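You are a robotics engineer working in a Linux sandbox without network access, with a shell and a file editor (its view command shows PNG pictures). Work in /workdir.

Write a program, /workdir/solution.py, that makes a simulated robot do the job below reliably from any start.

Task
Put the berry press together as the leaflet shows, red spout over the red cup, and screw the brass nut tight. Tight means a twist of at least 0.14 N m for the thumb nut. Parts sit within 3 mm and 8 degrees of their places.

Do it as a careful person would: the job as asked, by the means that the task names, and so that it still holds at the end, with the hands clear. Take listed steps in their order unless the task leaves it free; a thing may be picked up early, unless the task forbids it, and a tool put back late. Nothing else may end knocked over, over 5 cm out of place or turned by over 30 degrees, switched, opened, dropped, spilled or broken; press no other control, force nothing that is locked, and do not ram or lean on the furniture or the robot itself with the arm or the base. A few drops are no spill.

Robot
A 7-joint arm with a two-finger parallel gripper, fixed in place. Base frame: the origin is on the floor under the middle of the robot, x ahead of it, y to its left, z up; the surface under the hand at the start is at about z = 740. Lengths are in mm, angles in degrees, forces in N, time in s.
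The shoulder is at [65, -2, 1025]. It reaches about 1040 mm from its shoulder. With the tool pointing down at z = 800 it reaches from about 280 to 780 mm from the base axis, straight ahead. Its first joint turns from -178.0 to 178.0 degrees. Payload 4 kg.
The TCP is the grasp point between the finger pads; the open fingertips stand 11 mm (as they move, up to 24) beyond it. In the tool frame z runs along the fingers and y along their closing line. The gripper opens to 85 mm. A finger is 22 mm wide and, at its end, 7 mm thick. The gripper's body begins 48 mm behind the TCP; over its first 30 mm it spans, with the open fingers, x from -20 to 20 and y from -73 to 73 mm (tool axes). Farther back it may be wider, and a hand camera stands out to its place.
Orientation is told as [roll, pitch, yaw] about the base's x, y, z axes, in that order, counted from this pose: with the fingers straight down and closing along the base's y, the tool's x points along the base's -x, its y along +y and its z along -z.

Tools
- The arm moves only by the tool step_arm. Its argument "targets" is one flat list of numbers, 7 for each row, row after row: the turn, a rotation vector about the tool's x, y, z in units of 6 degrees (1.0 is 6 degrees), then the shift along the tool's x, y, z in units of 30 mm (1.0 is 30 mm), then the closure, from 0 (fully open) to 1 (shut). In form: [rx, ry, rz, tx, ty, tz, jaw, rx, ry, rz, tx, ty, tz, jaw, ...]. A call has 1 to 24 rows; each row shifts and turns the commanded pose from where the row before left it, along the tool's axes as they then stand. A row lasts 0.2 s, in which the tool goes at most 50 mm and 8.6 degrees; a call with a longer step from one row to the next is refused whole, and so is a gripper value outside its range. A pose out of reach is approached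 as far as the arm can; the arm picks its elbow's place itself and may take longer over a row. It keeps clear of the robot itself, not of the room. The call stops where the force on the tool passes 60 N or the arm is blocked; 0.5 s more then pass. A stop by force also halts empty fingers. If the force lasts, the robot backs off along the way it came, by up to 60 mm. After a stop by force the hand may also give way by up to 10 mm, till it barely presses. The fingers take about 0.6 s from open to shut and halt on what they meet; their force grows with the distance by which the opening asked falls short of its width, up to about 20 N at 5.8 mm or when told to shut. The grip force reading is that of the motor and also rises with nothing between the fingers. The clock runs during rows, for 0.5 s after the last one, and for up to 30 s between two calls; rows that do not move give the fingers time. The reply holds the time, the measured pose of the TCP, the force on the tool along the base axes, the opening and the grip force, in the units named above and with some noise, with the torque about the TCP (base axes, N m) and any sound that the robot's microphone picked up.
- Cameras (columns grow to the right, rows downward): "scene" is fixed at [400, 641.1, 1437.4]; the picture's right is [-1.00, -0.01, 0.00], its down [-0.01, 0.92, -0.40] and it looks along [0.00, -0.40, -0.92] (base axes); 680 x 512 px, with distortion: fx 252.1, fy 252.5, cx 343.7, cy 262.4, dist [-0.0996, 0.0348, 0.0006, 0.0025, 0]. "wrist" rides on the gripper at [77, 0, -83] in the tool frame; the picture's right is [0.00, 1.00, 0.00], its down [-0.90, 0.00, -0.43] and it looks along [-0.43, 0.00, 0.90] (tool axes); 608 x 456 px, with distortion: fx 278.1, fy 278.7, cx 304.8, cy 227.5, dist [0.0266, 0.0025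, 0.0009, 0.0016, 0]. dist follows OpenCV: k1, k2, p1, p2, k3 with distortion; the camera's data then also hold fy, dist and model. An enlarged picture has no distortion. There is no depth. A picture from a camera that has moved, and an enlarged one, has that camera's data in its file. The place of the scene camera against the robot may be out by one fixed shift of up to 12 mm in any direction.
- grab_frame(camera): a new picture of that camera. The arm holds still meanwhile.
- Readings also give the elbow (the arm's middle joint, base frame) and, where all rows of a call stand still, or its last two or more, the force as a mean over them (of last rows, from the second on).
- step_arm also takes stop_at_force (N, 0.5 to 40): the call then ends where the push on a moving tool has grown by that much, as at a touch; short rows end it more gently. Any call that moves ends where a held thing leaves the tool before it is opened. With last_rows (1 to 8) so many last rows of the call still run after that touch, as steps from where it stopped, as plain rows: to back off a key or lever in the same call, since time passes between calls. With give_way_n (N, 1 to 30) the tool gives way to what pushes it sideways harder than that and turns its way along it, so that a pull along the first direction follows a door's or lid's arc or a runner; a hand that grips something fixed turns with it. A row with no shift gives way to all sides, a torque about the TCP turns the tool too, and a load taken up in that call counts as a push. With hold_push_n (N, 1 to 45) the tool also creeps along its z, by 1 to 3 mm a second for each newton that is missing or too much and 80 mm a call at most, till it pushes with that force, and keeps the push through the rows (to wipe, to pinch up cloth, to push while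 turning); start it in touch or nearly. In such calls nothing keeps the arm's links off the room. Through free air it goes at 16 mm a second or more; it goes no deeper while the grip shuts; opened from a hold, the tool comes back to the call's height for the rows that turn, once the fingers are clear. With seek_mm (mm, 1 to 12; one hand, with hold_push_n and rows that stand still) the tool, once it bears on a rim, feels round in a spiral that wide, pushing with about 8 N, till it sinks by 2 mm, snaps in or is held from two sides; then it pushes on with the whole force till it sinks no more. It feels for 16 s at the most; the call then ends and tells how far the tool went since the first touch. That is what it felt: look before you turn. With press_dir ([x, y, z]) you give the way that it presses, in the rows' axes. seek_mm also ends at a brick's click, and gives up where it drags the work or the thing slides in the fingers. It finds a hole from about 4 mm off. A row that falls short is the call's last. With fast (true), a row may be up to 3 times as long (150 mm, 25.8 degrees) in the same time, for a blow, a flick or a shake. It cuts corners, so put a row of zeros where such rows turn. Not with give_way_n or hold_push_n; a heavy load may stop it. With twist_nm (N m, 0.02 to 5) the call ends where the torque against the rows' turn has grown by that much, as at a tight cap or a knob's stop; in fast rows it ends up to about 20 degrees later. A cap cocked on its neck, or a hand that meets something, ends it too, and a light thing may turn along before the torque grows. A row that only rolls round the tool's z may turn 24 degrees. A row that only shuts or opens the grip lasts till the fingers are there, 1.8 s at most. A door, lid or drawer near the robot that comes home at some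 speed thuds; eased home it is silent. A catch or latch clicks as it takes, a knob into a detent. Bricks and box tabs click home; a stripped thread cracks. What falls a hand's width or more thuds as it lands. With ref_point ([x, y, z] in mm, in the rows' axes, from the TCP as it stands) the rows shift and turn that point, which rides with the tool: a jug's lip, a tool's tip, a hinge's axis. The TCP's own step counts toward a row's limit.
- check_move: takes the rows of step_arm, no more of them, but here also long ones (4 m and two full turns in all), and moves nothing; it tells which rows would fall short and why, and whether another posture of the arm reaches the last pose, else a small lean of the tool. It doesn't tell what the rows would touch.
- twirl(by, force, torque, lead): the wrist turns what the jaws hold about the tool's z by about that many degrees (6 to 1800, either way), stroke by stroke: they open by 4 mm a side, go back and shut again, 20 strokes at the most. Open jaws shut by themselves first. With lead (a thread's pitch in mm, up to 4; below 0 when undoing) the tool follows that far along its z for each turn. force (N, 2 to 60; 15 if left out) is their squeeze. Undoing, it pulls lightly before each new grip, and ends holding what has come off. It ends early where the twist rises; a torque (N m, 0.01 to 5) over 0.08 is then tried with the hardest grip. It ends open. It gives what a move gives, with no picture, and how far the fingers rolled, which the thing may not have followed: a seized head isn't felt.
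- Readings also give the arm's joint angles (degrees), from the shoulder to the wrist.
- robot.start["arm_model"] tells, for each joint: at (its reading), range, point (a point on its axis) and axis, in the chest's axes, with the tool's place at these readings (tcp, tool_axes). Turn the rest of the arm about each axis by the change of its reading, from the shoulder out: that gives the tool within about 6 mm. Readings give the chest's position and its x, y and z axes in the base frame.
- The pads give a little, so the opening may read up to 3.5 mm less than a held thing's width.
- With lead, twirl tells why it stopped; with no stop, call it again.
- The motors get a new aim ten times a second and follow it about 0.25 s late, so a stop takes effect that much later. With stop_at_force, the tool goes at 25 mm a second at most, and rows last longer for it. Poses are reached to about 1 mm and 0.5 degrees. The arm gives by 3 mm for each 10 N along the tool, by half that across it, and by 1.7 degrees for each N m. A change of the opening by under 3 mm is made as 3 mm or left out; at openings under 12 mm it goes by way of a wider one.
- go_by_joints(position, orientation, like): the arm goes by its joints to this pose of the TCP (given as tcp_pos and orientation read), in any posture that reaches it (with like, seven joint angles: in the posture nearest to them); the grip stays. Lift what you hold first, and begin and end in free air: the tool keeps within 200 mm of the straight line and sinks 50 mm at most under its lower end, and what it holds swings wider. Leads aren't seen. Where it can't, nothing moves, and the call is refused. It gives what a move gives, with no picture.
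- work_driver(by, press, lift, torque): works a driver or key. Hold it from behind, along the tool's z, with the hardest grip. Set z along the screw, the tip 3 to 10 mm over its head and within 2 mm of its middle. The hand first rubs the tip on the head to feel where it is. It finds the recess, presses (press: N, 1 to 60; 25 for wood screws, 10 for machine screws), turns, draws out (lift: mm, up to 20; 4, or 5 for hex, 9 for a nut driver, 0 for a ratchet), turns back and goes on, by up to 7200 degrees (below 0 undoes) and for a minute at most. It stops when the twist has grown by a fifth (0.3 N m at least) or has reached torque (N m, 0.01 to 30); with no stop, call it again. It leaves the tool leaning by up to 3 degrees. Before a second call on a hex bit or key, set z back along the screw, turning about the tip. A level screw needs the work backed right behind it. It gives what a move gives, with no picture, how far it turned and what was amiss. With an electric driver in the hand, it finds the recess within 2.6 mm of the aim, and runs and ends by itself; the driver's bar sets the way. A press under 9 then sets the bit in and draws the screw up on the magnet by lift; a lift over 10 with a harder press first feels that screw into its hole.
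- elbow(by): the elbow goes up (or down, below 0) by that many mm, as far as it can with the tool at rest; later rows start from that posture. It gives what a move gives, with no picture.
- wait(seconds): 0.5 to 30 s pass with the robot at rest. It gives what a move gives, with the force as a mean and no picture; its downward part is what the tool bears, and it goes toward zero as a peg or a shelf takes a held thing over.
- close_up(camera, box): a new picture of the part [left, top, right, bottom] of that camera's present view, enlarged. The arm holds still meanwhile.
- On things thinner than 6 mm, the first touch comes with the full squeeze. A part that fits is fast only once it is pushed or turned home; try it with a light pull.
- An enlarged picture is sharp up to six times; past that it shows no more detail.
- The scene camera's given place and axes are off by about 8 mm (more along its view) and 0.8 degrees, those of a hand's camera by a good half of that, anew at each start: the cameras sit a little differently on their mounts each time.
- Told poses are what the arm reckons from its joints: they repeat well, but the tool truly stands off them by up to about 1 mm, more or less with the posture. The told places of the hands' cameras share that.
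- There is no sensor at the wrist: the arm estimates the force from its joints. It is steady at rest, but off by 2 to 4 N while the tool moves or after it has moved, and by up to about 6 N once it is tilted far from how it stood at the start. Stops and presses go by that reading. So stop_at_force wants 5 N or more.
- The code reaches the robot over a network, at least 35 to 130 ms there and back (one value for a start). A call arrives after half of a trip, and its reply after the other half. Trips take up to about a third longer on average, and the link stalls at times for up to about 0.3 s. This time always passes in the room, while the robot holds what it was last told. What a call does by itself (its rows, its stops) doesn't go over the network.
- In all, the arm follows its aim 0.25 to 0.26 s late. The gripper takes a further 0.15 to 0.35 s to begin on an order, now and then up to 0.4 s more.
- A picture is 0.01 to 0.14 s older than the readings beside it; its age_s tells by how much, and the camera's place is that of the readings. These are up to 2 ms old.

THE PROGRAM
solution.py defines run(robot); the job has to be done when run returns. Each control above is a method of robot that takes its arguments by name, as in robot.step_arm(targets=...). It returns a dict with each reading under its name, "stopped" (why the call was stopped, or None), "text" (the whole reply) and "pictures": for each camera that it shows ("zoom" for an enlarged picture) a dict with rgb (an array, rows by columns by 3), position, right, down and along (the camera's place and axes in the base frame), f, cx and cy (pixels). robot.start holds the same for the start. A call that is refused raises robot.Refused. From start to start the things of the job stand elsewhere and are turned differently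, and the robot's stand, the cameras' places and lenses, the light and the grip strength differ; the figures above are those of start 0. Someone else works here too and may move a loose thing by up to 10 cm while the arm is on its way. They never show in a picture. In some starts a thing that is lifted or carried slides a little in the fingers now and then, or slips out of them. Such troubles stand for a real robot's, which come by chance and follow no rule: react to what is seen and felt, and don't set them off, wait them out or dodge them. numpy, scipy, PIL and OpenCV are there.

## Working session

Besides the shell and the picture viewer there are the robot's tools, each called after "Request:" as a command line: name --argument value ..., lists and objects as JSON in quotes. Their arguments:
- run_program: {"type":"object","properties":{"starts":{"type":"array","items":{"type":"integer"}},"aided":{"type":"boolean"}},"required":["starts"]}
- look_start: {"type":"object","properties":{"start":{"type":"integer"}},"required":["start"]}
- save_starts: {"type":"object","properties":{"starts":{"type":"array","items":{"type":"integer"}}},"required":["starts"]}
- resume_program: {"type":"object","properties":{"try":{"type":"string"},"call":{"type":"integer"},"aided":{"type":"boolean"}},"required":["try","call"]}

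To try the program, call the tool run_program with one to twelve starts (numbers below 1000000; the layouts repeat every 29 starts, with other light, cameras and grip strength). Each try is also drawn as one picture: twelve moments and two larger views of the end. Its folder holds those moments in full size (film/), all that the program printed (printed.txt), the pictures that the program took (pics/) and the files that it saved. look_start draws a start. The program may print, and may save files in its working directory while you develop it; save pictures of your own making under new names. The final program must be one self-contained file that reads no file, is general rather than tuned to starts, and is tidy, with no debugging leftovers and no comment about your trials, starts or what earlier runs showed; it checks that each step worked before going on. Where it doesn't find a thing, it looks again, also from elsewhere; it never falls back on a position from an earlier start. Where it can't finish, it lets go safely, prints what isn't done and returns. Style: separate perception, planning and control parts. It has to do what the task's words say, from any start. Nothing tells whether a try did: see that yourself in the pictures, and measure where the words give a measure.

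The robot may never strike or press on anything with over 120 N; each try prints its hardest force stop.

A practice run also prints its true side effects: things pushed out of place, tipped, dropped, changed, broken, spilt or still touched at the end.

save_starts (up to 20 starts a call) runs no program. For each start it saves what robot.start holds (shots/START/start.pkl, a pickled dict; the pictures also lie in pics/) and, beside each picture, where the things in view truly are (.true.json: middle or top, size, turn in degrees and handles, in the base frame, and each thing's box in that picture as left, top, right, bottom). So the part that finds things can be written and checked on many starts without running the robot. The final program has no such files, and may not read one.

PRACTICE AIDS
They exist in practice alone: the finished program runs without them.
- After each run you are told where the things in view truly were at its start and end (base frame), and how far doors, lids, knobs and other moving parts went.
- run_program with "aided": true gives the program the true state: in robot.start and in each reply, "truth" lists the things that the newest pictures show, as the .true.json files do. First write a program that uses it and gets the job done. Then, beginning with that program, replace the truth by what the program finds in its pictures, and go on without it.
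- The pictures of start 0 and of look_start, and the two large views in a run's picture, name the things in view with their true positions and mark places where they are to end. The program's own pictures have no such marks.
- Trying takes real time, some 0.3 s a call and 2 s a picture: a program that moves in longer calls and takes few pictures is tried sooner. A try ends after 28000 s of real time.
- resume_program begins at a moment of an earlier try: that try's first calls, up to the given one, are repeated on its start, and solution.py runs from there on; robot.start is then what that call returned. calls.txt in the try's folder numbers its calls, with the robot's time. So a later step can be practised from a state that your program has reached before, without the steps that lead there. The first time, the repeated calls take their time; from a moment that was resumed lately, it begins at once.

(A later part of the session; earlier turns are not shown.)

```bash
cd /workdir; cat src/32* src/40*
```

```text
SURE, FAIR, LIKELY, DOUBTFUL = 0.8, 0.67, 0.55, 0.4


class Volume:
    """The colours that the views see through each cell of the space over the table."""

    CELL, LAYER = 4.0, 10.0

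    def __init__(self, views, centre, half_width, layers=13):
        line = np.arange(-half_width, half_width, self.CELL)
        x, y = np.meshgrid(centre[0] + line, centre[1] + line)
        self.ground = np.dstack([x, y, np.full_like(x, centre[2])])
        self.tints = np.zeros((layers, *x.shape, BIRCH + 1), np.float32)
        self.seen = np.zeros((layers, *x.shape, 1), np.float32)
        for view in views:
            image = np.dstack([view.tints[..., :BIRCH + 1], np.ones_like(view.unscreened)]) * view.unscreened[..., None]
            for layer in range(layers):
                values = view.sample(image, view.project(self.ground + (layer + 0.5) * self.LAYER * Z), cv2.BORDER_CONSTANT)
                self.tints[layer] += values[..., :-1]
                self.seen[layer] += values[..., -1:]
        self.tints /= np.maximum(self.seen, min(len(views), 2))

    def response(self, points, tint):
        """The mean of a colour at the points, for each place on the table that they might be moved to."""
        cells = np.round(points[:, :2] / self.CELL).astype(int)
        layers = np.clip(points[:, 2] // self.LAYER, 0, len(self.tints) - 1).astype(int)
        reach, total = np.abs(cells).max(), 0
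        for layer in np.unique(layers):
            kernel = np.zeros((2 * reach + 1,) * 2, np.float32)
            np.add.at(kernel, tuple((cells[layers == layer, ::-1] + reach).T), 1 / len(points))
            total += cv2.filter2D(self.tints[layer, ..., tint], -1, kernel, borderType=cv2.BORDER_CONSTANT)
        return total

    def candidates(self, part, rests, count):
        """The likeliest poses of a part in one of the rests: its colours must fill its shape and end at its outline."""
        best, choice = np.full(self.ground.shape[:2], -1.0), np.zeros(self.ground.shape[:2], int)
        tints = TINT_OF[part.mesh.colours[part.point_faces]]
        weights = {tint: np.sqrt(np.sum(tints == tint)) for tint in set(tints) - {-1}}
        main = max(weights, key=weights.get)
        for index, rest in enumerate(rests):
            points = apply(rest, part.points)
            shown = part.mesh.normals[part.point_faces] @ rest[2, :3] > -0.3
            merit = sum(weight * self.response(points[shown & (tints == tint)], tint) for tint, weight in weights.items())
            merit = merit / sum(weights.values()) - 1.3 * self.response(surroundings(points), main)
            choice[merit > best] = index
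            best = np.maximum(best, merit)
        peaks = np.argwhere((best == cv2.dilate(best, np.ones((9, 9), np.uint8))) & (best > 0.05))
        peaks = sorted(map(tuple, peaks), key=lambda cell: -best[cell])[:count]
        return [frame(self.ground[cell]) @ rests[choice[cell]] for cell in peaks]


def surroundings(points):
    """Points on a belt round a shape, a little clear of it as seen from above."""
    belt = (points[:, None] + 10 * circle(1, 0, 8)).reshape(-1, 3)
    return belt[cKDTree(points[:, :2]).query(belt[:, :2])[0] > 7]


def colour_match(part, pose, views):
    """How well the colours of the part's visible surface agree with the pictures, from 0 to 1."""
    every = max(len(part.points) // 500, 1)
    own, faces = part.points[::every], part.point_faces[::every]
    points, tints, found = apply(pose, own), TINT_OF[part.mesh.colours[faces]], {}
    for view in views:
        eye, pixels = view.pose[:3, 3], view.project(points)
        own_eye = apply(inverse(pose), eye)
        shown = (np.sum(unit(own_eye - own) * part.mesh.normals[faces], axis=1) > 0.2) & view.contains(pixels) & (tints >= 0)
        shown[shown] = ~hidden(own[shown], own_eye, [part.mesh]) & ~hidden(points[shown], eye, view.screens)
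        for tint in set(tints[shown]):
            found.setdefault(tint, []).extend(view.sample(view.tints[..., tint], pixels[shown & (tints == tint)]))
    weights = [np.sqrt(len(values)) for values in found.values()]
    return float(np.average([np.mean(values) for values in found.values()], weights=weights)) if found else 0.0


def best_views(views, point, count):
    """The views that show a point largest, well inside the picture and clear of the hand."""
    def worth(view):
        pixel = view.project(point[None])
        return view.scale(point) * view.contains(pixel, 25)[0] * view.sample(view.unscreened, pixel).item() \
            * (unit(point - view.pose[:3, 3]) @ view.pose[:3, 2]) ** 2
    return sorted((view for view in views if worth(view) > 0), key=worth, reverse=True)[:count]


def measure(part, pose, views, slack, lean=0.0, spin=0.0, pivot=None):
    """Fits a part whose pose may be out by `slack` mm, `lean` degrees of tilt and `spin` of yaw."""
    slack, lean = np.broadcast_to(slack, 3), 0 if part is FOOT else lean
    anchor = frame(apply(pose, part.middle) if pivot is None else pivot, pose[:3, :3] if part.is_round and lean else None)
    spread = np.r_[slack, lean, lean, 0 if part.is_round and (lean or abs(pose[2, 2]) > 0.99) else spin]
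    fit = fit_pose(part.mesh, pose, views, anchor, spread)
    if part is BOWL and spin > 2:
        turned = [refine_pose(part.mesh, fit.pose @ turn(Z, yaw), views, anchor, spread) for yaw in (-27, -19, -12, -7, -3, 3, 7, 12, 19, 27)]
        fit = best_of([fit] + turned)
    return Fit(fit.pose, fit.score / part.clarity, colour_match(part, fit.pose, views))


def detect(part, volume, views, count):
    """Fits at the places where the part may stand or lie, the best first."""
    fits = []
    for slope, rests in itertools.groupby(part.rests, key=lambda rest: round(tilt(rest))):
        for pose in volume.candidates(part, list(rests), 2 if slope else count):
            near = best_views(views, apply(pose, part.middle), 4)
            if near:
                fit = measure(part, pose, near, (3, 3, 6), spin=6)
                fit.score *= 1 - 0.08 * (min(len(views), 4) - len(near)) - slope / 1800
                fits.append(fit)
    return sorted(fits, key=lambda fit: -fit.quality)


def carve(views, known, centre, half_width):
    """Points on whatever else stands on the table: where hardly any view sees the top or a known mesh."""
    line, heights = np.arange(-half_width, half_width, 6.0), np.arange(6, 290, 8.0)
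    cells = np.stack(np.meshgrid(heights, line, line, indexing="ij")[::-1], axis=-1) + centre
    votes = 0
    for view in views:
        bare = np.maximum(view.tints[..., WOOD], view.silhouette(known, 3))
        image = np.dstack([1 - bare, np.ones_like(bare)]) * view.unscreened[..., None]
        votes += view.sample(image, view.project(cells), cv2.BORDER_CONSTANT)
    possible = votes[..., 0] >= 0.75 * votes[..., 1]
    solid = ndimage.binary_opening(possible & (votes[..., 1] > 1.5), np.ones((2, 2, 2)))
    solid = ndimage.binary_propagation(solid & (heights < 25)[:, None, None], mask=solid)
    solid = ndimage.binary_propagation(solid, np.ones((3, 1, 1)), mask=possible)
    return cells[solid & ~ndimage.binary_erosion(solid)]


def orientations(part, pose):
    """Poses about the same middle for all the ways in which the part might lie or lean."""
    spins = part.rests if not part.is_round else [np.eye(4), turn(Y, 180)] + [
        turn(Z, yaw) @ turn(Y, slope) for slope in (25, 45, 67, 90, 112) for yaw in range(0, 360, 30)]
    return [frame(apply(pose, part.middle), spin[:3, :3]) @ frame(-part.middle) for spin in spins]


def best_of(fits):
    return max(fits, key=lambda fit: fit.quality)


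def checked_for_hub(fit, views):
    """The nut's faces differ only by the hub, brass on brass; so it is overturned if that fits nearly as well."""
    overturned = measure(NUT, fit.pose @ shift(z=24) @ OVERTURN, views, 1.5, lean=3)
    return overturned if overturned.quality > fit.quality - 0.055 else fit


def identify(part, pose, views, gap):
    """Fits a part that is near `pose` but may be turned in any way; the worse the fits, the more ways are tried.

    `gap` tells how far points are from anything that could bear them: a part neither floats nor readily overturns."""
    def belief(fit):
        return fit.quality - tilt(fit.pose) / 3600 - max(gap(apply(fit.pose, part.points)) - 5, 0) / 60

    expected = other = measure(part, pose, views, 4, lean=4, spin=5)
    if belief(expected) < SURE:
        guesses = sorted(orientations(part, pose), key=lambda guess: -glance(part.mesh, guess, views))
        fits = [measure(part, guess, views, 3, lean=8, spin=8) for guess in guesses[:5]]
        if max(map(belief, [expected, *fits])) < FAIR:
            fits += [measure(part, guess, views, 3, lean=8, spin=8) for guess in guesses[5:]]
        other = max(fits, key=belief)
        other = max(other, measure(part, other.pose, views, 1.5, lean=3, spin=3), key=belief)
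    fit = other if belief(other) > belief(expected) + 0.04 else expected
    return checked_for_hub(fit, views) if part is NUT and tilt(fit.pose) < 50 else fit


def follow_in_hand(part, pose, view, tool):
    """Fits a part that may have slid in the jaws or swung about their closing line."""
    pinch = tool[:3, 3]
    fit = measure(part, pose, [view], 1.5, lean=3, spin=3, pivot=pinch)
    if fit.quality < SURE:
        fit = best_of([fit, measure(part, pose, [view], 5, lean=10, spin=8, pivot=pinch)])
    if fit.quality < FAIR:
        swung = [tool @ turn(Y, angle) @ inverse(tool) @ pose for angle in (-45, -30, -15, 15, 30, 45)]
        other = best_of(measure(part, guess, [view], 5, lean=6, spin=6, pivot=pinch) for guess in swung)
        fit = other if other.quality > fit.quality + 0.08 else fit
    return fit


# ======================================================================================
# Planning
# ======================================================================================

def hand(facing, lean=0.0, side=0.0):
    """A downward tool with its camera towards the bearing `facing`, leaning back from there by `lean`."""
    return turn(Z, facing + 180) @ frame(axes=TOOL_DOWN) @ turn(X, side) @ turn(Y, lean)


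def at_height(pose, z):
    return shift(z=z - pose[2, 3]) @ pose


class Kinematics:
    """The arm's reach, with its elbow up and its wrist unwound."""

    MARGINS = np.array([15, 8, 0, 14, 40, 6, 20])
    MAST_LIMIT = 82.0

    def __init__(self, start):
        model = start["arm_model"]
        chest = frame(start["chest position"], np.array(start["chest axes"], float).T)
        self.rest = np.array(model["at"], float)
        self.low, self.high = np.array(model["range"], float).T + (self.MARGINS, -self.MARGINS)
        self.high[0] = min(self.high[0], self.MAST_LIMIT)
        self.points = apply(chest, model["point"])
        self.axes = unit(np.array(model["axis"], float) @ chest[:3, :3].T)
        self.tool = tool_pose(start)
        self.column = frame(self.points[0] * (1, 1, 0))

    def forward(self, joints):
        """The tool's pose, and a point on and the direction of each joint's axis."""
        spins = Rotation.from_rotvec(self.axes * np.radians(joints - self.rest)[:, None]).as_matrix()
        pose, points, axes = np.eye(4), [], []
        for point, axis, spin in zip(self.points, self.axes, spins):
            points.append(apply(pose, point))
            axes.append(pose[:3, :3] @ axis)
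            pose = pose @ frame(point - spin @ point, spin)
        return pose @ self.tool, np.array(points), np.array(axes)

    def posture(self, tool, joints=None):
        """Joint angles that reach the pose with some travel to spare, or None.

        They are the plain ones, or else those into which the arm comes from `joints`. The elbow swivels
        out of the way where the first joint would take it into the robot's own mast."""
        freedom = np.array([1, 1, 0.1 if joints is None else 1, 1, 1, 1, 1])
        if joints is None:
            joints = np.array([min(self.bearing(tool @ shift(z=-300)), self.high[0]), 30, 0, 70, 0, 60, 0], float)
            spin = Rotation.from_matrix((inverse(self.forward(joints)[0]) @ tool)[:3, :3]).as_quat()
            joints[6] = -wrap(2 * np.degrees(np.arctan2(spin[2], spin[3])))
        for _ in range(30):
            pose, points, axes = self.forward(joints)
            error = np.r_[(tool - pose)[:3, 3], 300 * Rotation.from_matrix((tool @ inverse(pose))[:3, :3]).as_rotvec()]
            if np.linalg.norm(error) < 0.5:
                return joints
            slopes = np.vstack([np.cross(axes, pose[:3, 3] - points).T, 300 * axes.T])
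            for weights in (freedom, np.array([0, 1, 1, 1, 1, 1, 1])):
                step = slopes.T @ np.linalg.solve(slopes * weights ** 2 @ slopes.T + 50 * np.eye(6), error) * weights ** 2
                if joints[0] < self.high[0] or step[0] < 0:
                    break
            joints = np.clip(joints + np.degrees(step) * min(1, 0.5 / np.abs(step).max()), self.low, self.high)
        return None

    def track(self, poses, joints=None):
        """The joint angles after following the poses in turn, or None if the arm gets stuck on the way."""
        for pose in poses:
            joints = self.posture(pose, joints)
            if joints is None:
                break
        return joints

    def swing(self, start, goal):
        """The tool's poses on the even move of the joints between two postures."""
        return [self.forward(joints)[0] for joints in np.linspace(start, goal, int(np.abs(goal - start).max() / 2.5) + 2)]

    def bearing(self, pose):
        return bearing((pose - self.column)[:3, 3])

    def radius(self, pose):
        return float(np.linalg.norm((pose - self.column)[:2, 3]))

    def polar(self, angle, radius, z):
        return self.column @ turn(Z, angle) @ shift(radius, 0, z)

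    def overhead(self, pose, z):
        """The pose raised to at least z, and drawn in towards the arm's column as far as reach demands."""
        raised = at_height(pose, max(z, pose[2, 3]))
        drawn = (frame(-pull * heading(self.bearing(pose))) @ raised for pull in range(0, 200, 25))
        return next((pose for pose in drawn if self.posture(pose) is not None), raised)

    def strain(self, tools):
        """A cheap estimate of how awkward poses are; infinite where they are out of the question."""
        def bearings(vectors):
            return np.degrees(np.arctan2(vectors[..., 1], vectors[..., 0]))

        ahead, along, place = tools[..., :3, 0], tools[..., :3, 2], tools[..., :3, 3] - self.points[1]
        turned, wrist = wrap(bearings(ahead + 0.5 * along) - bearings(place)), place - 310 * along
        stretch, aside = np.linalg.norm(wrist, axis=-1), np.linalg.norm(wrist[..., :2], axis=-1)
        cost = 2 * (turned / 90) ** 2 + np.maximum(stretch - 690, 0) / 12 + np.maximum(320 - aside, 0) / 20 \
            + np.maximum(bearings(wrist) - self.high[0], 0) / 8
        return np.where((along[..., 2] > 0.15) | (stretch > 732) | (aside < 230), np.inf, cost)
```

```bash
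cd /workdir; cat src/42* src/44*
```

```text
TRAVEL_HEIGHT = 330.0
BACK_OFF = 70.0
ATTEMPTS = 10
RELEASE_PLAY = 7.0
DROPS = (0, 4, 8, 14, 24, 36)
ALL_ROUND = range(0, 360, 15)
SPINS = np.array([turn(Z, yaw) for yaw in ALL_ROUND])


class World:
    """Where the things stand; `clutter` holds points on the unknown ones."""

    def __init__(self, table):
        self.table = table
        self.poses, self.fitted, self.clutter, self.vacated = {}, set(), np.zeros((0, 3)), []

    def note(self, part, pose):
        """Records a measured pose; no loose part reaches into the table."""
        sunk = 0 if part is FOOT else max(self.table - apply(pose, part.points)[:, 2].min(), 0)
        self.poses[part] = shift(z=sunk) @ pose

    @property
    def travel_level(self):
        return self.table + TRAVEL_HEIGHT

    def meshes(self, near, *without):
        return [part.mesh.at(pose) for part, pose in self.poses.items()
                if part not in without and np.linalg.norm((pose - near)[:2, 3]) < 260]

    def space(self, without, with_clutter=True):
        clouds = [apply(pose, part.points) for part, pose in self.poses.items() if part is not without]
        return Space(np.vstack(clouds + [self.clutter] * with_clutter), self.table)

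    def on_rod(self, pose):
        local = inverse(self.poses[FOOT]) @ pose
        return np.linalg.norm(local[:2, 3]) < 8 and local[2, 3] < ROD_TOP + 2 and tilt(local) < 30

    def rise(self, pose, goal):
        """How far a part has to be lifted straight up on its way to the goal."""
        if not self.on_rod(pose):
            return 50.0
        return 8.0 if self.on_rod(goal) else self.table + ROD_TOP + 10 - pose[2, 3]


class Space:
    """Measures how far points are from the table and from a cloud of obstacles."""

    AMPLE = 14.0

    def __init__(self, cloud, table):
        self.tree, self.table, self.ceiling = cKDTree(cloud), table, cloud[:, 2].max() + self.AMPLE

    def distance(self, points):
        distances = self.tree.query(points[points[:, 2] < self.ceiling], distance_upper_bound=self.AMPLE)[0]
        return distances.min(initial=self.AMPLE)

    def clearance(self, points):
        return min(self.distance(points), 2.5 * (points[:, 2].min() - self.table))


@cache
def hand_points(opening):
    gripper, camera = hand_shape(opening)
    fine, coarse = gripper.scatter(3.5)[0], (gripper + camera).scatter(9.0)[0]
    return np.vstack([fine[fine[:, 2] > -25], coarse[coarse[:, 2] <= -25]])


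@cache
def hand_corners(opening):
    points = hand_points(opening)
    return points[ConvexHull(points).vertices]


@dataclass(eq=False)
class Grip:
    """The tool's pose in the part's frame, the width it holds, and how far the jaws open on each side.

    `way` is the direction, in the tool's frame, from which the hand comes and in which it leaves."""
    tool: np.ndarray
    width: float
    play: float
    way: np.ndarray
    cost: float

    def backed(self, tool, distance):
        return tool @ frame(distance * self.way)


def grips(points, width, depth, leans, plays=(10, 5), side=0, from_above=False, cost=0):
    """Grips whose fingertips go `depth` past a point; the first lean and play are preferred."""
    found = []
    for point, lean, play in itertools.product(points, leans, plays):
        tool = frame(point) @ hand(0, lean, -side * np.sign(point[1])) @ shift(z=depth - fingertip_reach(width))
        found.append(Grip(tool, width, play, tool[2, :3] if from_above else -Z,
                          cost + min(abs(lean - leans[0]) / 10, 7) + (plays[0] - play) / 2))
    return found


def wall_grips(inner, outer, rim, depth, leans):
    """Pinches on a round wall, centred on as much of the leaning pads as lies under its rim."""
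    found = []
    for lean in leans:
        slope = np.radians(abs(lean))
        front, back = 11 * np.cos(slope), -11 / np.cos(slope) - depth * np.tan(slope)
        chord = np.sqrt(inner ** 2 - (front - back) ** 2 / 4)
        points = [(-np.sign(lean) * (front + back) / 2, side * (chord + outer) / 2, rim - depth) for side in (1, -1)]
        found += grips(points, round(outer - chord), 0, (lean,), (9,), from_above=True, cost=abs(lean - leans[0]) / 10)
    return found


def placed(found, yaws=(0,), base=np.eye(4)):
    """Copies of grips, turned about the z of the frame `base`."""
    return [replace(grip, tool=base @ turn(Z, yaw) @ grip.tool) for grip in found for yaw in yaws]


CUP_GRIPS = grips([(0, 0, 46)], 55.5, 10, (20, 5, 35, 50, 70, 90)) + grips([(0, 0, 30)], 54, 8, range(-180, 180, 15), cost=3)
GRIPS = {
    PULP_CUP: CUP_GRIPS,
    JUICE_CUP: CUP_GRIPS,
    BOWL: placed(wall_grips(43.6, 46, 66, 16, (40, 30, 50, 20, -30, -45)), ALL_ROUND)
    + placed(wall_grips(41, 46, 0, 3, (45, 35, -35, -45)), ALL_ROUND, OVERTURN),
    SIEVE: wall_grips(39.4, 42, 68, 13, (40, 30, 50, 20, 5, -15, -30, -45))
    + placed(grips([(0, 0, -6)], 45, 0, (60, 45, 30, 0, -30, -45), (12,)), base=OVERTURN),
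    AUGER: grips([(0, 0, 80)], 22, 9, (25, 10, 40, 55, 70, 82, 95, 110, 130, -20, -45, -70, -90, -110), (12, 6)),
    HOPPER: grips([(0, 55, 30.6), (0, -55, 30.6)], 4, 17, (0, 15, -15), (9,), side=37)
    + placed(grips([(0, 0, 0)], 76, 3, (0, 8, -8), (4,)), base=OVERTURN),
    CRANK: placed(grips([(0, 0, 10)], 26, 5.5, (0, 10, -10)) + grips([(0, 0, 11)], 26, 4.5, (20, -20, 30, -30), cost=2), (0, 180))
    + placed(grips([(0, 0, 12)], 26, 3, (0, 10, 20, -10, -20), cost=3), (90, 270))
    + placed(grips([(0, 0, -3)], 26, 3, (0, 20, -20), cost=12), (0, 180), OVERTURN)
    + placed(grips([(0, 0, 0)], 5, 4, (0, 25, -25), cost=12), (0, 180), shift(40, 0, 2.5) @ turn(X, 90))
    + placed(grips([(0, 0, 0)], 5, 4, (0, 25, -25), cost=12), (0, 180), shift(40, 0, 2.5) @ turn(X, -90))
    + placed(grips([(0, 0, 32)], 23.6, 4, (50, 65, 35, 80, 10, -35, -50, -65), (10,), cost=12), range(0, 360, 90), shift(84.7)),
    NUT: grips([(0, 0, 11.5)], 29, 5, (8, 0, 18, -15)) + grips([(0, 0, 12.5)], 29, 4, (30, 45, 60, 75, -30, -45), cost=2.5)
    + grips([(0, 0, 11)], 29, 3, (90, 110, 130, 180, -60, -75), cost=3) + grips([(0, 0, 9.5)], 29, 1.5, (-150, -142, 142), cost=4),
}


@cache
def usable_grips(part):
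    """The grips in which the open hand comes in clear of the part itself."""
    space = Space(part.points, -np.inf)
    return [grip for grip in GRIPS[part] if all(
        space.distance(apply(grip.backed(grip.tool, back), hand_points(grip.width + 2 * grip.play))) > 2 for back in (0, 15))]


@dataclass(eq=False)
class Seat:
    """A place to put a part. The way down begins `entry` above it and may catch at the heights `gates`."""
    pose: np.ndarray
    entry: float
    gates: tuple = ()
    cost: float = 0.0


@dataclass(eq=False)
class Plan:
    """A way to move a part: `held` is its pose in the tool's frame, `drop` its height at release."""
    cost: float
    grip: Grip
    held: np.ndarray
    seat: Seat
    drop: float


def cheapest(costs, limit, surcharge):
    """The least total under the limit of a cost and its dear-to-reckon surcharge, and its index or None."""
    best = None
    for index in np.argsort(costs):
        if costs[index] >= limit:
            break
        total = costs[index] + surcharge(index)
        if total < limit:
            best, limit = index, total
    return limit, best


def likeness(tools, others):
    """A cost for each tool pose that grows with the number of `others` near it."""
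    return sum(4 * (np.linalg.norm((tools - other)[:, :3, 3], axis=1) < 150)
               * (np.linalg.norm((tools - other)[:, :3, :3], axis=(1, 2)) < 0.5) for other in others)


class Planner:
    """Chooses a grip that suits both the place where a part is and the place where it goes."""

    def __init__(self, reach, world, part, with_clutter=True):
        self.reach, self.world, self.part = reach, world, part
        self.space = world.space(part, with_clutter)
        self.known = {}

    def hazard(self, tool, grip, play, rise):
        """The cost of coming to the tool pose with open jaws and of rising from it with shut ones."""
        key = (grip.width, play, round(rise), *tool[:3].round(1).ravel())
            self.known[key] = self.weigh_hazard(tool, grip, play, rise)

    def weigh_hazard(self, tool, grip, play, rise):
        opened, shut = hand_points(grip.width + 2 * play), hand_points(grip.width)
        gap = min(self.space.clearance(apply(tool, points)) for points in (opened, shut))
        if gap < 3 or self.reach.posture(tool) is None:
            return np.inf
        back = grip.backed(tool, BACK_OFF)
        above = self.reach.overhead(back, self.world.travel_level)
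        way_in = [between(above, back, k / 6) for k in range(6)] + [between(back, tool, share) for share in (0, 0.3, 0.6, 0.8)]
        way_up = [shift(z=z) @ tool for z in np.arange(12, rise + 28, 20)]
        gap = min([gap] + [self.space.clearance(apply(pose, opened)) for pose in way_in]
                  + [self.space.clearance(apply(pose, shut)) for pose in way_up[:-1]])
        if gap < 3 or self.reach.track([*way_in, tool, *way_up]) is None:
            return np.inf
        return max(11 - gap, 0) ** 2 / 8

    def alike(self, pose):
        """The poses that the part can't be told from."""
        return pose @ SPINS if self.part.is_round else pose[None]

    def strain(self, tools, grip):
        """The arm's strain at many tool poses; infinite where the hand would be in the table."""
        lowest = (tools[:, 2, :3] @ hand_corners(grip.width).T).min(axis=1) + tools[:, 2, 3]
        return np.where(lowest > self.world.table + 1, self.reach.strain(tools), np.inf)

    def best_take(self, pose, grip, rise, failed, limit):
        """The cost and the tool's pose of the best way to take the part with this grip."""
        tools = self.alike(pose) @ grip.tool
        cost, index = cheapest(self.strain(tools, grip) + likeness(tools, failed), limit,
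                               lambda index: self.hazard(tools[index], grip, grip.play, rise))
        return cost, None if index is None else tools[index]

    def releases(self, seats):
        """All the poses in which the part may be let go over the seats, their costs, and the seat and drop of each."""
        found = [(shift(z=drop) @ pose, seat.cost + drop / 1.5, (seat, drop))
                 for drop, seat in itertools.product(DROPS, seats) if drop <= max(seat.gates, default=seat.entry)
                 for pose in self.alike(seat.pose)]
        poses, costs, targets = zip(*found)
        return np.array(poses), np.array(costs), targets

    def best_put(self, releases, grip, held, failed=(), limit=np.inf, suits=lambda seat: True):
        """The best plan under the cost `limit` for putting down a part that is `held` like this, or None."""
        def surcharge(index):
            seat, drop = targets[index]
            return self.hazard(tools[index], grip, RELEASE_PLAY, seat.entry - drop) if suits(seat) else np.inf

        poses, costs, targets = releases
        tools = poses @ inverse(held)
        cost, index = cheapest(self.strain(tools, grip) + likeness(tools, failed) + costs, limit, surcharge)
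        if index is None:
            return None
        seat, drop = targets[index]
        return Plan(cost, grip, held, replace(seat, pose=shift(z=-drop) @ poses[index]), drop)

    def transfers(self, pose, seats, failed=(), **options):
        """Better and better plans from the pose to one of the seats, unlike the `failed` tool poses."""
        if not seats:
            return
        least, releases, rise = np.inf, self.releases(seats), self.world.rise(pose, seats[0].pose)
        for grip in sorted(usable_grips(self.part), key=lambda grip: grip.cost):
            cost, tool = self.best_take(pose, grip, rise, failed, least - grip.cost - releases[1].min())
            if tool is not None:
                plan = self.best_put(releases, grip, inverse(tool) @ pose, failed, least - grip.cost - cost, **options)
                if plan:
                    least = grip.cost + cost + plan.cost
                    yield plan

    def route(self, start, joints, goal, load):
        """The lowest poses over start and goal between which the arm swings the `load` points clear of all else."""
        for height in range(70, 320, 30):
            up, over = (self.reach.overhead(pose, self.world.table + height + pose[2, 3] - apply(pose, load)[:, 2].min())
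                        for pose in (start, goal))
            postures = self.reach.track([between(start, up, k / 6) for k in range(7)], joints), self.reach.posture(over)
            if all(posture is not None for posture in postures) and all(
                    self.space.clearance(apply(shift(z=-sag) @ pose, load)) >= Space.AMPLE
                    for pose in self.reach.swing(*postures) for sag in (0, 8)):
                break
        return up, over


PLACES = {PULP_CUP: (-RING_X, 0, 16), JUICE_CUP: (RING_X, 0, 16), BOWL: (0, 0, 84), SIEVE: (0, 0, 100),
          AUGER: (0, 0, 104), HOPPER: (0, 0, 161), CRANK: (0, 0, 198), NUT: (0, 0, 222)}
GATES = {PULP_CUP: [20], JUICE_CUP: [20], BOWL: [ROD_TOP - 12, 90], SIEVE: [ROD_TOP], AUGER: [ROD_TOP],
         HOPPER: [198, 168], CRANK: [212], NUT: [ROD_TOP]}
NUT_HOME, THREAD_PITCH = 214.5, 1.25


def place_of(world, part):
    return world.poses[FOOT] @ frame(PLACES[part])


def is_seated(world, part):
    error = inverse(place_of(world, part)) @ world.poses[part]
    low = NUT_HOME - PLACES[NUT][2] - 2 if part is NUT else -3.5
    turned = abs(bearing(error[:3, 0])) if part is BOWL else 0
    return np.linalg.norm(error[:2, 3]) < 3.3 and low < error[2, 3] < 2.8 and max(tilt(error), turned) < 7


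def seats_for(world, part):
    """The ways in which the part goes into its place; the crank has four."""
    place, height = place_of(world, part), PLACES[part][2]
    entry = 30 if part in CUPS else ROD_TOP + 12 - height
    if world.on_rod(world.poses[part]):
        entry = (world.poses[part] - place)[2, 3] + 8
    gates = tuple(gate - height for gate in GATES[part] if gate - height < entry)
    yaws = wrap(bearing((inverse(place) @ world.poses[SQUARE])[:3, 0]) + np.arange(0, 360, 90)) if part is CRANK else [0]
    return [Seat(place @ turn(Z, yaw), entry, gates, abs(yaw) / 60) for yaw in yaws]


def table_seats(world, part):
    """Free places on the table where the part can rest on its way; upright, roomy and rightly turned ones are cheap."""
    space, place, now, seats = world.space(part), place_of(world, part), world.poses[part], []
    spots = [apply(now, part.middle)]
    for spot in reversed(world.vacated):
        spots += [spot] * all(np.linalg.norm((spot - other)[:2]) > 50 for other in spots)
    for spot, rest in itertools.product(spots, part.rests[::2]):
        pose = frame((*spot[:2], world.table)) @ rest
        if space.distance(apply(pose, part.points)) > 10 and not (spot is spots[0] and part.is_turned_alike(pose, now)):
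            askew = 0 if part.is_round else angle_between(pose[:3, 0], place[:3, 0])
            crowding = max(130 - space.tree.query(apply(pose, part.middle))[0], 0)
            seats.append(Seat(pose, 40, cost=tilt(pose) / 5 + askew / 12 + crowding / 25))
    return seats


def choose_plan(reach, world, part, failed):
    """A direct plan if there is one, else one that shifts the part to a pose on the table from which it can go on."""
    pose, places, rests = world.poses[part], seats_for(world, part), table_seats(world, part)

    def more_upright(than):
        return [rest for rest in rests if tilt(rest.pose) < tilt(than) - 20]

    @cache
    def leads_on(planner, seat):
        return any(planner.transfers(seat.pose, places + more_upright(seat.pose)))

    for planner in (Planner(reach, world, part, with_clutter) for with_clutter in (True, False)):
        for seats in (places, more_upright(pose), rests):
            plans = list(planner.transfers(pose, seats, failed, suits=lambda seat: seat.gates or leads_on(planner, seat)))
            if plans:
                return plans[-1]
    return None


def viewpoint(point, facing, lean, z):
    """The tool's pose at the height z from which its camera looks at the point, past the fingers."""
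    tool = hand(facing, lean)
    eye, sight = apply(tool, CAMERA), (tool @ turn(Y, -13.5))[:3, 2]
    return frame(point - eye - sight * (point[2] - z - eye[2]) / sight[2]) @ tool


def viewpoints(reach, world, part, pose):
    """Tool poses at the travel level that show a part, each from a side well different from those before."""
    middle, points = apply(pose, part.middle), apply(pose, part.points[::len(part.points) // 60 + 1])
    screens, space, rated, sights = world.meshes(pose, part), Space(world.clutter, -np.inf), [], []
    for facing, lean in itertools.product(range(-90, 91, 30), (0, 20, 32, 44)):
        tool = viewpoint(middle, reach.bearing(pose) + facing, lean, world.travel_level)
        eye = apply(tool, CAMERA)
        if reach.strain(tool) < np.inf and reach.posture(tool) is not None:
            blocked = hidden(points, eye, screens).mean() + (space.distance(np.linspace(middle, eye, 25)[2:]) < 8)
            rated.append((reach.strain(tool) + 8 * blocked + abs(lean - 38) / 20, tool, eye - middle))
    while rated:
        rated.sort(key=lambda option: option[0] + sum(max(38 - angle_between(option[2], other), 0) / 3 for other in sights))
        _, tool, sight = rated.pop(0)
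        sights.append(sight)
        yield tool


def sighting_pose(reach, tool, screens, target):
    """A pose near `tool` from which the camera looks steeply at the target, past the `screens` that ride with it."""
    rated = []
    for radius, angle in itertools.product(range(0, 140, 15), range(0, 360, 20)):
        pose = frame(radius * heading(angle)) @ tool
        own = apply(inverse(pose), target + np.vstack([circle(16, 0, 12), circle(8, 0, 6)]))
        off_axis = angle_between(own.mean(axis=0) - CAMERA, turn(Y, -25.5)[:3, 2])
        if off_axis < 32 and not hidden(own, CAMERA, screens).any():
            rated.append((angle_between(apply(pose, CAMERA) - target, Z) + radius / 10 + reach.strain(pose), pose))
    rated.sort(key=lambda option: option[0])
    return next((pose for _, pose in rated if reach.posture(pose) is not None), None)


STROKE = np.linspace(45, -45, 12)


def nut_hold(centre, facing, lean):
    return frame(centre) @ hand(facing, lean) @ shift(z=4 - fingertip_reach(29))


def screwing_stance(reach, world, centre):
    """The facing and the least lean with which the hand can make whole strokes round the nut."""
    planner, grip = Planner(reach, world, NUT, False), GRIPS[NUT][0]
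    for lean, aside in itertools.product((0, 6, 12, 18, 24, 30), (0, -15, 15)):
        facing = reach.bearing(frame(centre)) + aside
        if all(planner.hazard(nut_hold(centre, facing + angle, lean), grip, RELEASE_PLAY, 10) < 6 for angle in STROKE[[0, 5, -1]]):
            return facing, lean
    return None
```

```bash
cd /workdir; cat src/60* src/70*
```

```text
# ======================================================================================
# Control
# ======================================================================================

class Mishap(Exception):
    """A step went wrong in a way that another attempt may mend."""


class Impasse(Exception):
    """The job can't be taken any further."""


class Arm:
    """Moves the tool and the jaws, keeping track of the commanded pose `aim`."""

    def __init__(self, robot):
        self.robot, self.reading = robot, robot.start
        self.reach = Kinematics(robot.start)
        self.aim = self.tool
        self.closure = 0.0

    @property
    def tool(self):
        return tool_pose(self.reading)

    @property
    def opening(self):
        return self.reading["grip_width"]

    @property
    def joints(self):
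        return np.array(self.reading["joint angles"], float)

    def rows(self, poses, pace):
        """The rows that lead through the poses, `pace` mm at a time, each with the pose it ends at."""
        steps, last = [], self.aim
        for pose in poses:
            distance, angle = separation(last, pose)
            count = int(max(distance / pace, angle / 8.4)) + 1
            legs = [between(last, pose, k / count) for k in range(count + 1)]
            for a, b in zip(legs, legs[1:]):
                step = untwist(inverse(a) @ b)
                steps.append((np.r_[step[3:] / 6, step[:3] / 30, self.closure].tolist(), b))
            last = pose
        return steps

    def follow(self, poses, pace=45.0, **options):
        """Goes through the poses; tells whether it came to the last one without a stop."""
        steps = self.rows(poses, pace)
        for first in range(0, len(steps), 24):
            rows, ends = zip(*steps[first:first + 24])
            self.reading = self.robot.step_arm(targets=sum(rows, []), **options)
            if self.reading["stopped"] or "out of reach" in self.reading["text"]:
                self.aim = self.tool
                return False
            self.aim = ends[-1]
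        return True

    def settle(self):
        """Corrects the drift of `aim`, with the tool at rest in free air."""
        distance, angle = separation(self.aim, self.tool)
        self.aim = between(self.aim, self.tool, 0.9 if distance > 1.5 or angle > 0.8 else 0.35)

    def go(self, poses, pace=45.0):
        """Goes through free air along straight lines and comes to rest at the last pose."""
        if not self.follow([*poses, poses[-1], poses[-1]], pace):
            raise Mishap(f"the arm stopped short: {self.reading['stopped'] or 'out of reach'}")
        self.settle()

    def swing(self, goal, split=True):
        """Goes by the joints into the plain posture at the goal, in two legs if the tool would sink far on the way."""
        like, level = self.reach.posture(goal), min(self.aim[2, 3], goal[2, 3])
        if like is None:
            raise Mishap("the arm can't reach there")
        lowest = min(self.reach.swing(self.joints, like), key=lambda pose: pose[2, 3])
        if split and lowest[2, 3] < level - 32 and self.reach.posture(self.reach.overhead(lowest, level)) is not None:
            self.swing(self.reach.overhead(lowest, level), split=False)
        angles = Rotation.from_matrix(goal[:3, :3] @ TOOL_DOWN).as_euler("xyz", degrees=True)
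        try:
            self.reading = self.robot.go_by_joints(position=goal[:3, 3].tolist(), orientation=angles.tolist(), like=like.tolist())
        except self.robot.Refused:
            self.go([self.reach.overhead(pose, level) for pose in self.reach.swing(self.joints, like)[3:-1:3]] + [goal])
            return
        self.aim = self.tool
        if self.reading["stopped"]:
            raise Mishap(f"the arm stopped short: {self.reading['stopped']}")

    def transit(self, up, over, goal, opening=None):
        """Rises to `up`, sets the jaws there, swings to `over` and comes down to the goal."""
        if separation(self.aim, up)[0] > 5:
            self.go([up])
        if opening is not None and abs(opening - self.opening) > 2:
            self.jaws(opening)
        self.swing(over)
        self.go([goal])

    def feel(self, goal, force=8.0):
        """Goes gently towards the goal; tells whether it got there. A true touch stops it twice at one place."""
        for attempt in range(6):
            start, way = self.aim, (goal - self.aim)[:3, 3]
            if self.follow([goal], 10, stop_at_force=force):
                return True
            if "row's line" in (self.reading["stopped"] or ""):
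                share = np.clip((self.tool - start)[:3, 3] @ way / (way @ way + 1e-6), -1, 1)
                self.aim = frame(start[:3, 3] + share * way, self.tool[:3, :3])
            if attempt and separation(start, self.aim)[0] < 1.5:
                break
        return False

    def jaws(self, opening):
        self.closure = float(np.clip(1 - opening / 85, 0, 1))
        self.reading = self.robot.step_arm(targets=[0.0] * 6 + [self.closure])

    def meets_twist(self, torque):
        """Turns what the jaws hold a little; tells whether it resisted with that torque."""
        self.reading = self.robot.twirl(by=30, force=15, torque=torque, lead=THREAD_PITCH)
        self.aim = self.tool
        return "rose to the torque" in (self.reading["stopped"] or "")


class Eyes:
    """Takes pictures with the hand camera."""

    def __init__(self, arm):
        self.arm, self.mount = arm, np.eye(4)
        self.lens = View(arm.robot.start["pictures"]["wrist"], self.mount)
        self.camera = inverse(arm.tool) @ self.lens.told

    def look(self, points=None, screens=()):
        """The present view, enlarged round the points if there are any."""
        if points is None:
            picture = self.arm.robot.grab_frame(camera="wrist")["pictures"]["wrist"]
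        else:
            picture = self.arm.robot.close_up(camera="wrist", box=self.box_round(points))["pictures"]["zoom"]
        return View(picture, self.mount, [hand_shape(min(self.arm.opening + 1, 85))[0].at(self.arm.tool), *screens])

    def box_round(self, points):
        size = self.lens.size
        pixels = np.clip(self.lens.project(points, self.arm.tool @ self.camera @ self.mount), 0, size)
        low, high = pixels.min(axis=0), pixels.max(axis=0)
        half = size / 2 * np.clip(np.max((high - low + 24) / size), 1 / 6, 1)
        centre = np.clip((low + high) / 2, half, size - half)
        return np.r_[centre - half, centre + half].astype(int).tolist()


# ======================================================================================
# The job
# ======================================================================================

class Scout:
    """Moves the camera about to find and measure things, and keeps the world up to date."""

    STATIONS = ((32, 690, 40, 18), (18, 600, -75, 35), (0, 700, 0, 14), (-18, 560, 75, 35),
                (-30, 640, -45, 15), (-33, 420, 15, 30), (0, 420, 0, 30), (33, 470, 0, 30))

    def __init__(self, arm, world):
        self.arm, self.reach, self.world, self.eyes = arm, arm.reach, world, Eyes(arm)
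        self.sightings = {}

    def travel(self, goal, opening=85):
        """Takes the empty hand up, round and down to the goal."""
        up, over = (self.reach.overhead(pose, self.world.travel_level) for pose in (self.arm.aim, goal))
        self.arm.transit(up, over, goal, opening)

    def tour(self, stations):
        """Pauses at each of the stations that the arm can get to."""
        for station in stations:
            with suppress(Mishap):
                self.travel(self.reach.overhead(station, 0))
                yield station

    def wide_views(self, stations):
        return (self.eyes.look() for _ in self.tour(stations))

    def find_foot(self):
        """A rough pose of the press's foot, from a pan across the table."""
        level, start, fits = self.world.travel_level + 20, self.reach.bearing(self.arm.tool), []
        stations = [self.reach.polar(np.clip(start + aside, -110, 110), 480, level) @ hand(0, 30) for aside in (0, 45, -45, -90, 90)]
        for view in self.wide_views(stations):
            centre = self.reach.polar(self.reach.bearing(view.pose), 650, self.world.table)[:3, 3]
            fits += detect(FOOT, Volume([view], centre, 420), [view], 2)
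            if any(fit.quality > LIKELY for fit in fits):
                break
        if not fits:
            raise Impasse("the press's foot is nowhere to be seen")
        return best_of(fits).pose

    def survey(self, foot):
        """Looks at the table round the foot from all sides and notes the loose parts and what else stands there."""
        middle, world = self.reach.bearing(foot), self.world
        views = list(self.wide_views(self.reach.polar(middle + aside, radius, world.travel_level) @ hand(facing, lean)
                                     for aside, radius, facing, lean in self.STATIONS))
        if len(views) < 3:
            raise Impasse("the arm can't move over the table")
        if not world.poses:
            self.eyes.mount[:] = calibrate(views)
        centre = self.reach.polar(middle, self.reach.radius(foot) - 80, world.table)[:3, 3]
        volume = Volume(views, centre, 520)
        for part in (FOOT, BOARD, *PLACES):
            if part not in world.fitted:
                self.sightings[part] = fits = detect(part, volume, views, 6)
                if fits and (part is not BOARD or fits[0].quality > LIKELY):
                    world.note(part, fits[0].pose)
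        world.poses.setdefault(FOOT, foot)
        clutter = carve(views, [part.mesh.at(pose) for part, pose in world.poses.items()], centre, 520)
        world.clutter = clutter[np.any(np.abs(apply(inverse(world.poses[FOOT]), clutter)[:, :2]) > (160, 90), axis=1)]

    def close_view(self, part, pose, margin=6.0):
        outline = apply(pose, part.middle + (part.points - part.middle) * (1 + margin / part.radius))
        return self.eyes.look(outline, self.world.meshes(pose, part))

    def close_views(self, part, pose, stations):
        """Enlarged pictures, from the next two stations, of the place where a part is expected."""
        views = [self.close_view(part, pose, 15) for _ in itertools.islice(self.tour(stations), 2)]
        if not views:
            raise Mishap(f"the camera can't get a view of the {part.name}")
        return views

    def guesses(self, part):
        """Where the part may be: its last known pose, then what wider and wider searches turn up."""
        if part in self.world.poses:
            last = self.world.poses[part]
            yield last
            ground = at_height(last, self.world.table)
            views = list(itertools.islice(self.wide_views(viewpoints(self.reach, self.world, part, ground)), 3))
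            yield from [fit.pose for fit in detect(part, Volume(views, ground[:3, 3], 240), views, 4)[:2]]
        self.survey(self.world.poses[FOOT])
        yield from [fit.pose for fit in self.sightings[part][:3]]

    def inspect(self, part, guess):
        """The best fit of the part near the guess; a middling one is checked from two more sides."""
        stations, gap = viewpoints(self.reach, self.world, part, guess), self.world.space(part).clearance
        views = self.close_views(part, guess, stations)
        fit = identify(part, guess, views, gap)
        if DOUBTFUL < fit.quality < FAIR:
            fit = identify(part, fit.pose, views + self.close_views(part, fit.pose, stations), gap)
        return fit

    def locate(self, part):
        """Finds the part and measures its pose."""
        self.world.fitted.discard(part)
        for guess in self.guesses(part):
            with suppress(Mishap):
                fit = self.inspect(part, guess)
                if fit.quality > LIKELY:
                    self.world.note(part, fit.pose)
                    return
        raise Impasse(f"the {part.name} is nowhere to be seen")

    def locate_foot(self):
        """Measures the foot; if it has been moved, what stands on it went along, but the cups need a new look."""
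        world, before = self.world, self.world.poses[FOOT]
        self.locate(FOOT)
        world.table, move = world.poses[FOOT][2, 3], world.poses[FOOT] @ inverse(before)
        world.poses.update({part: move @ world.poses[part] for part in world.fitted})
        world.fitted.add(FOOT)
        if separation(before, world.poses[FOOT])[0] > 4:
            world.fitted -= set(CUPS)

    def locate_square(self):
        """Measures how the square end of the fitted auger is turned."""
        auger = self.world.poses[AUGER]
        views = self.close_views(SQUARE, auger, viewpoints(self.reach, self.world, SQUARE, auger))
        fits = [measure(SQUARE, auger @ turn(Z, yaw), views, 1.0, spin=6) for yaw in range(0, 90, 15)]
        self.world.poses[SQUARE] = max(fits, key=lambda fit: fit.score).pose
```

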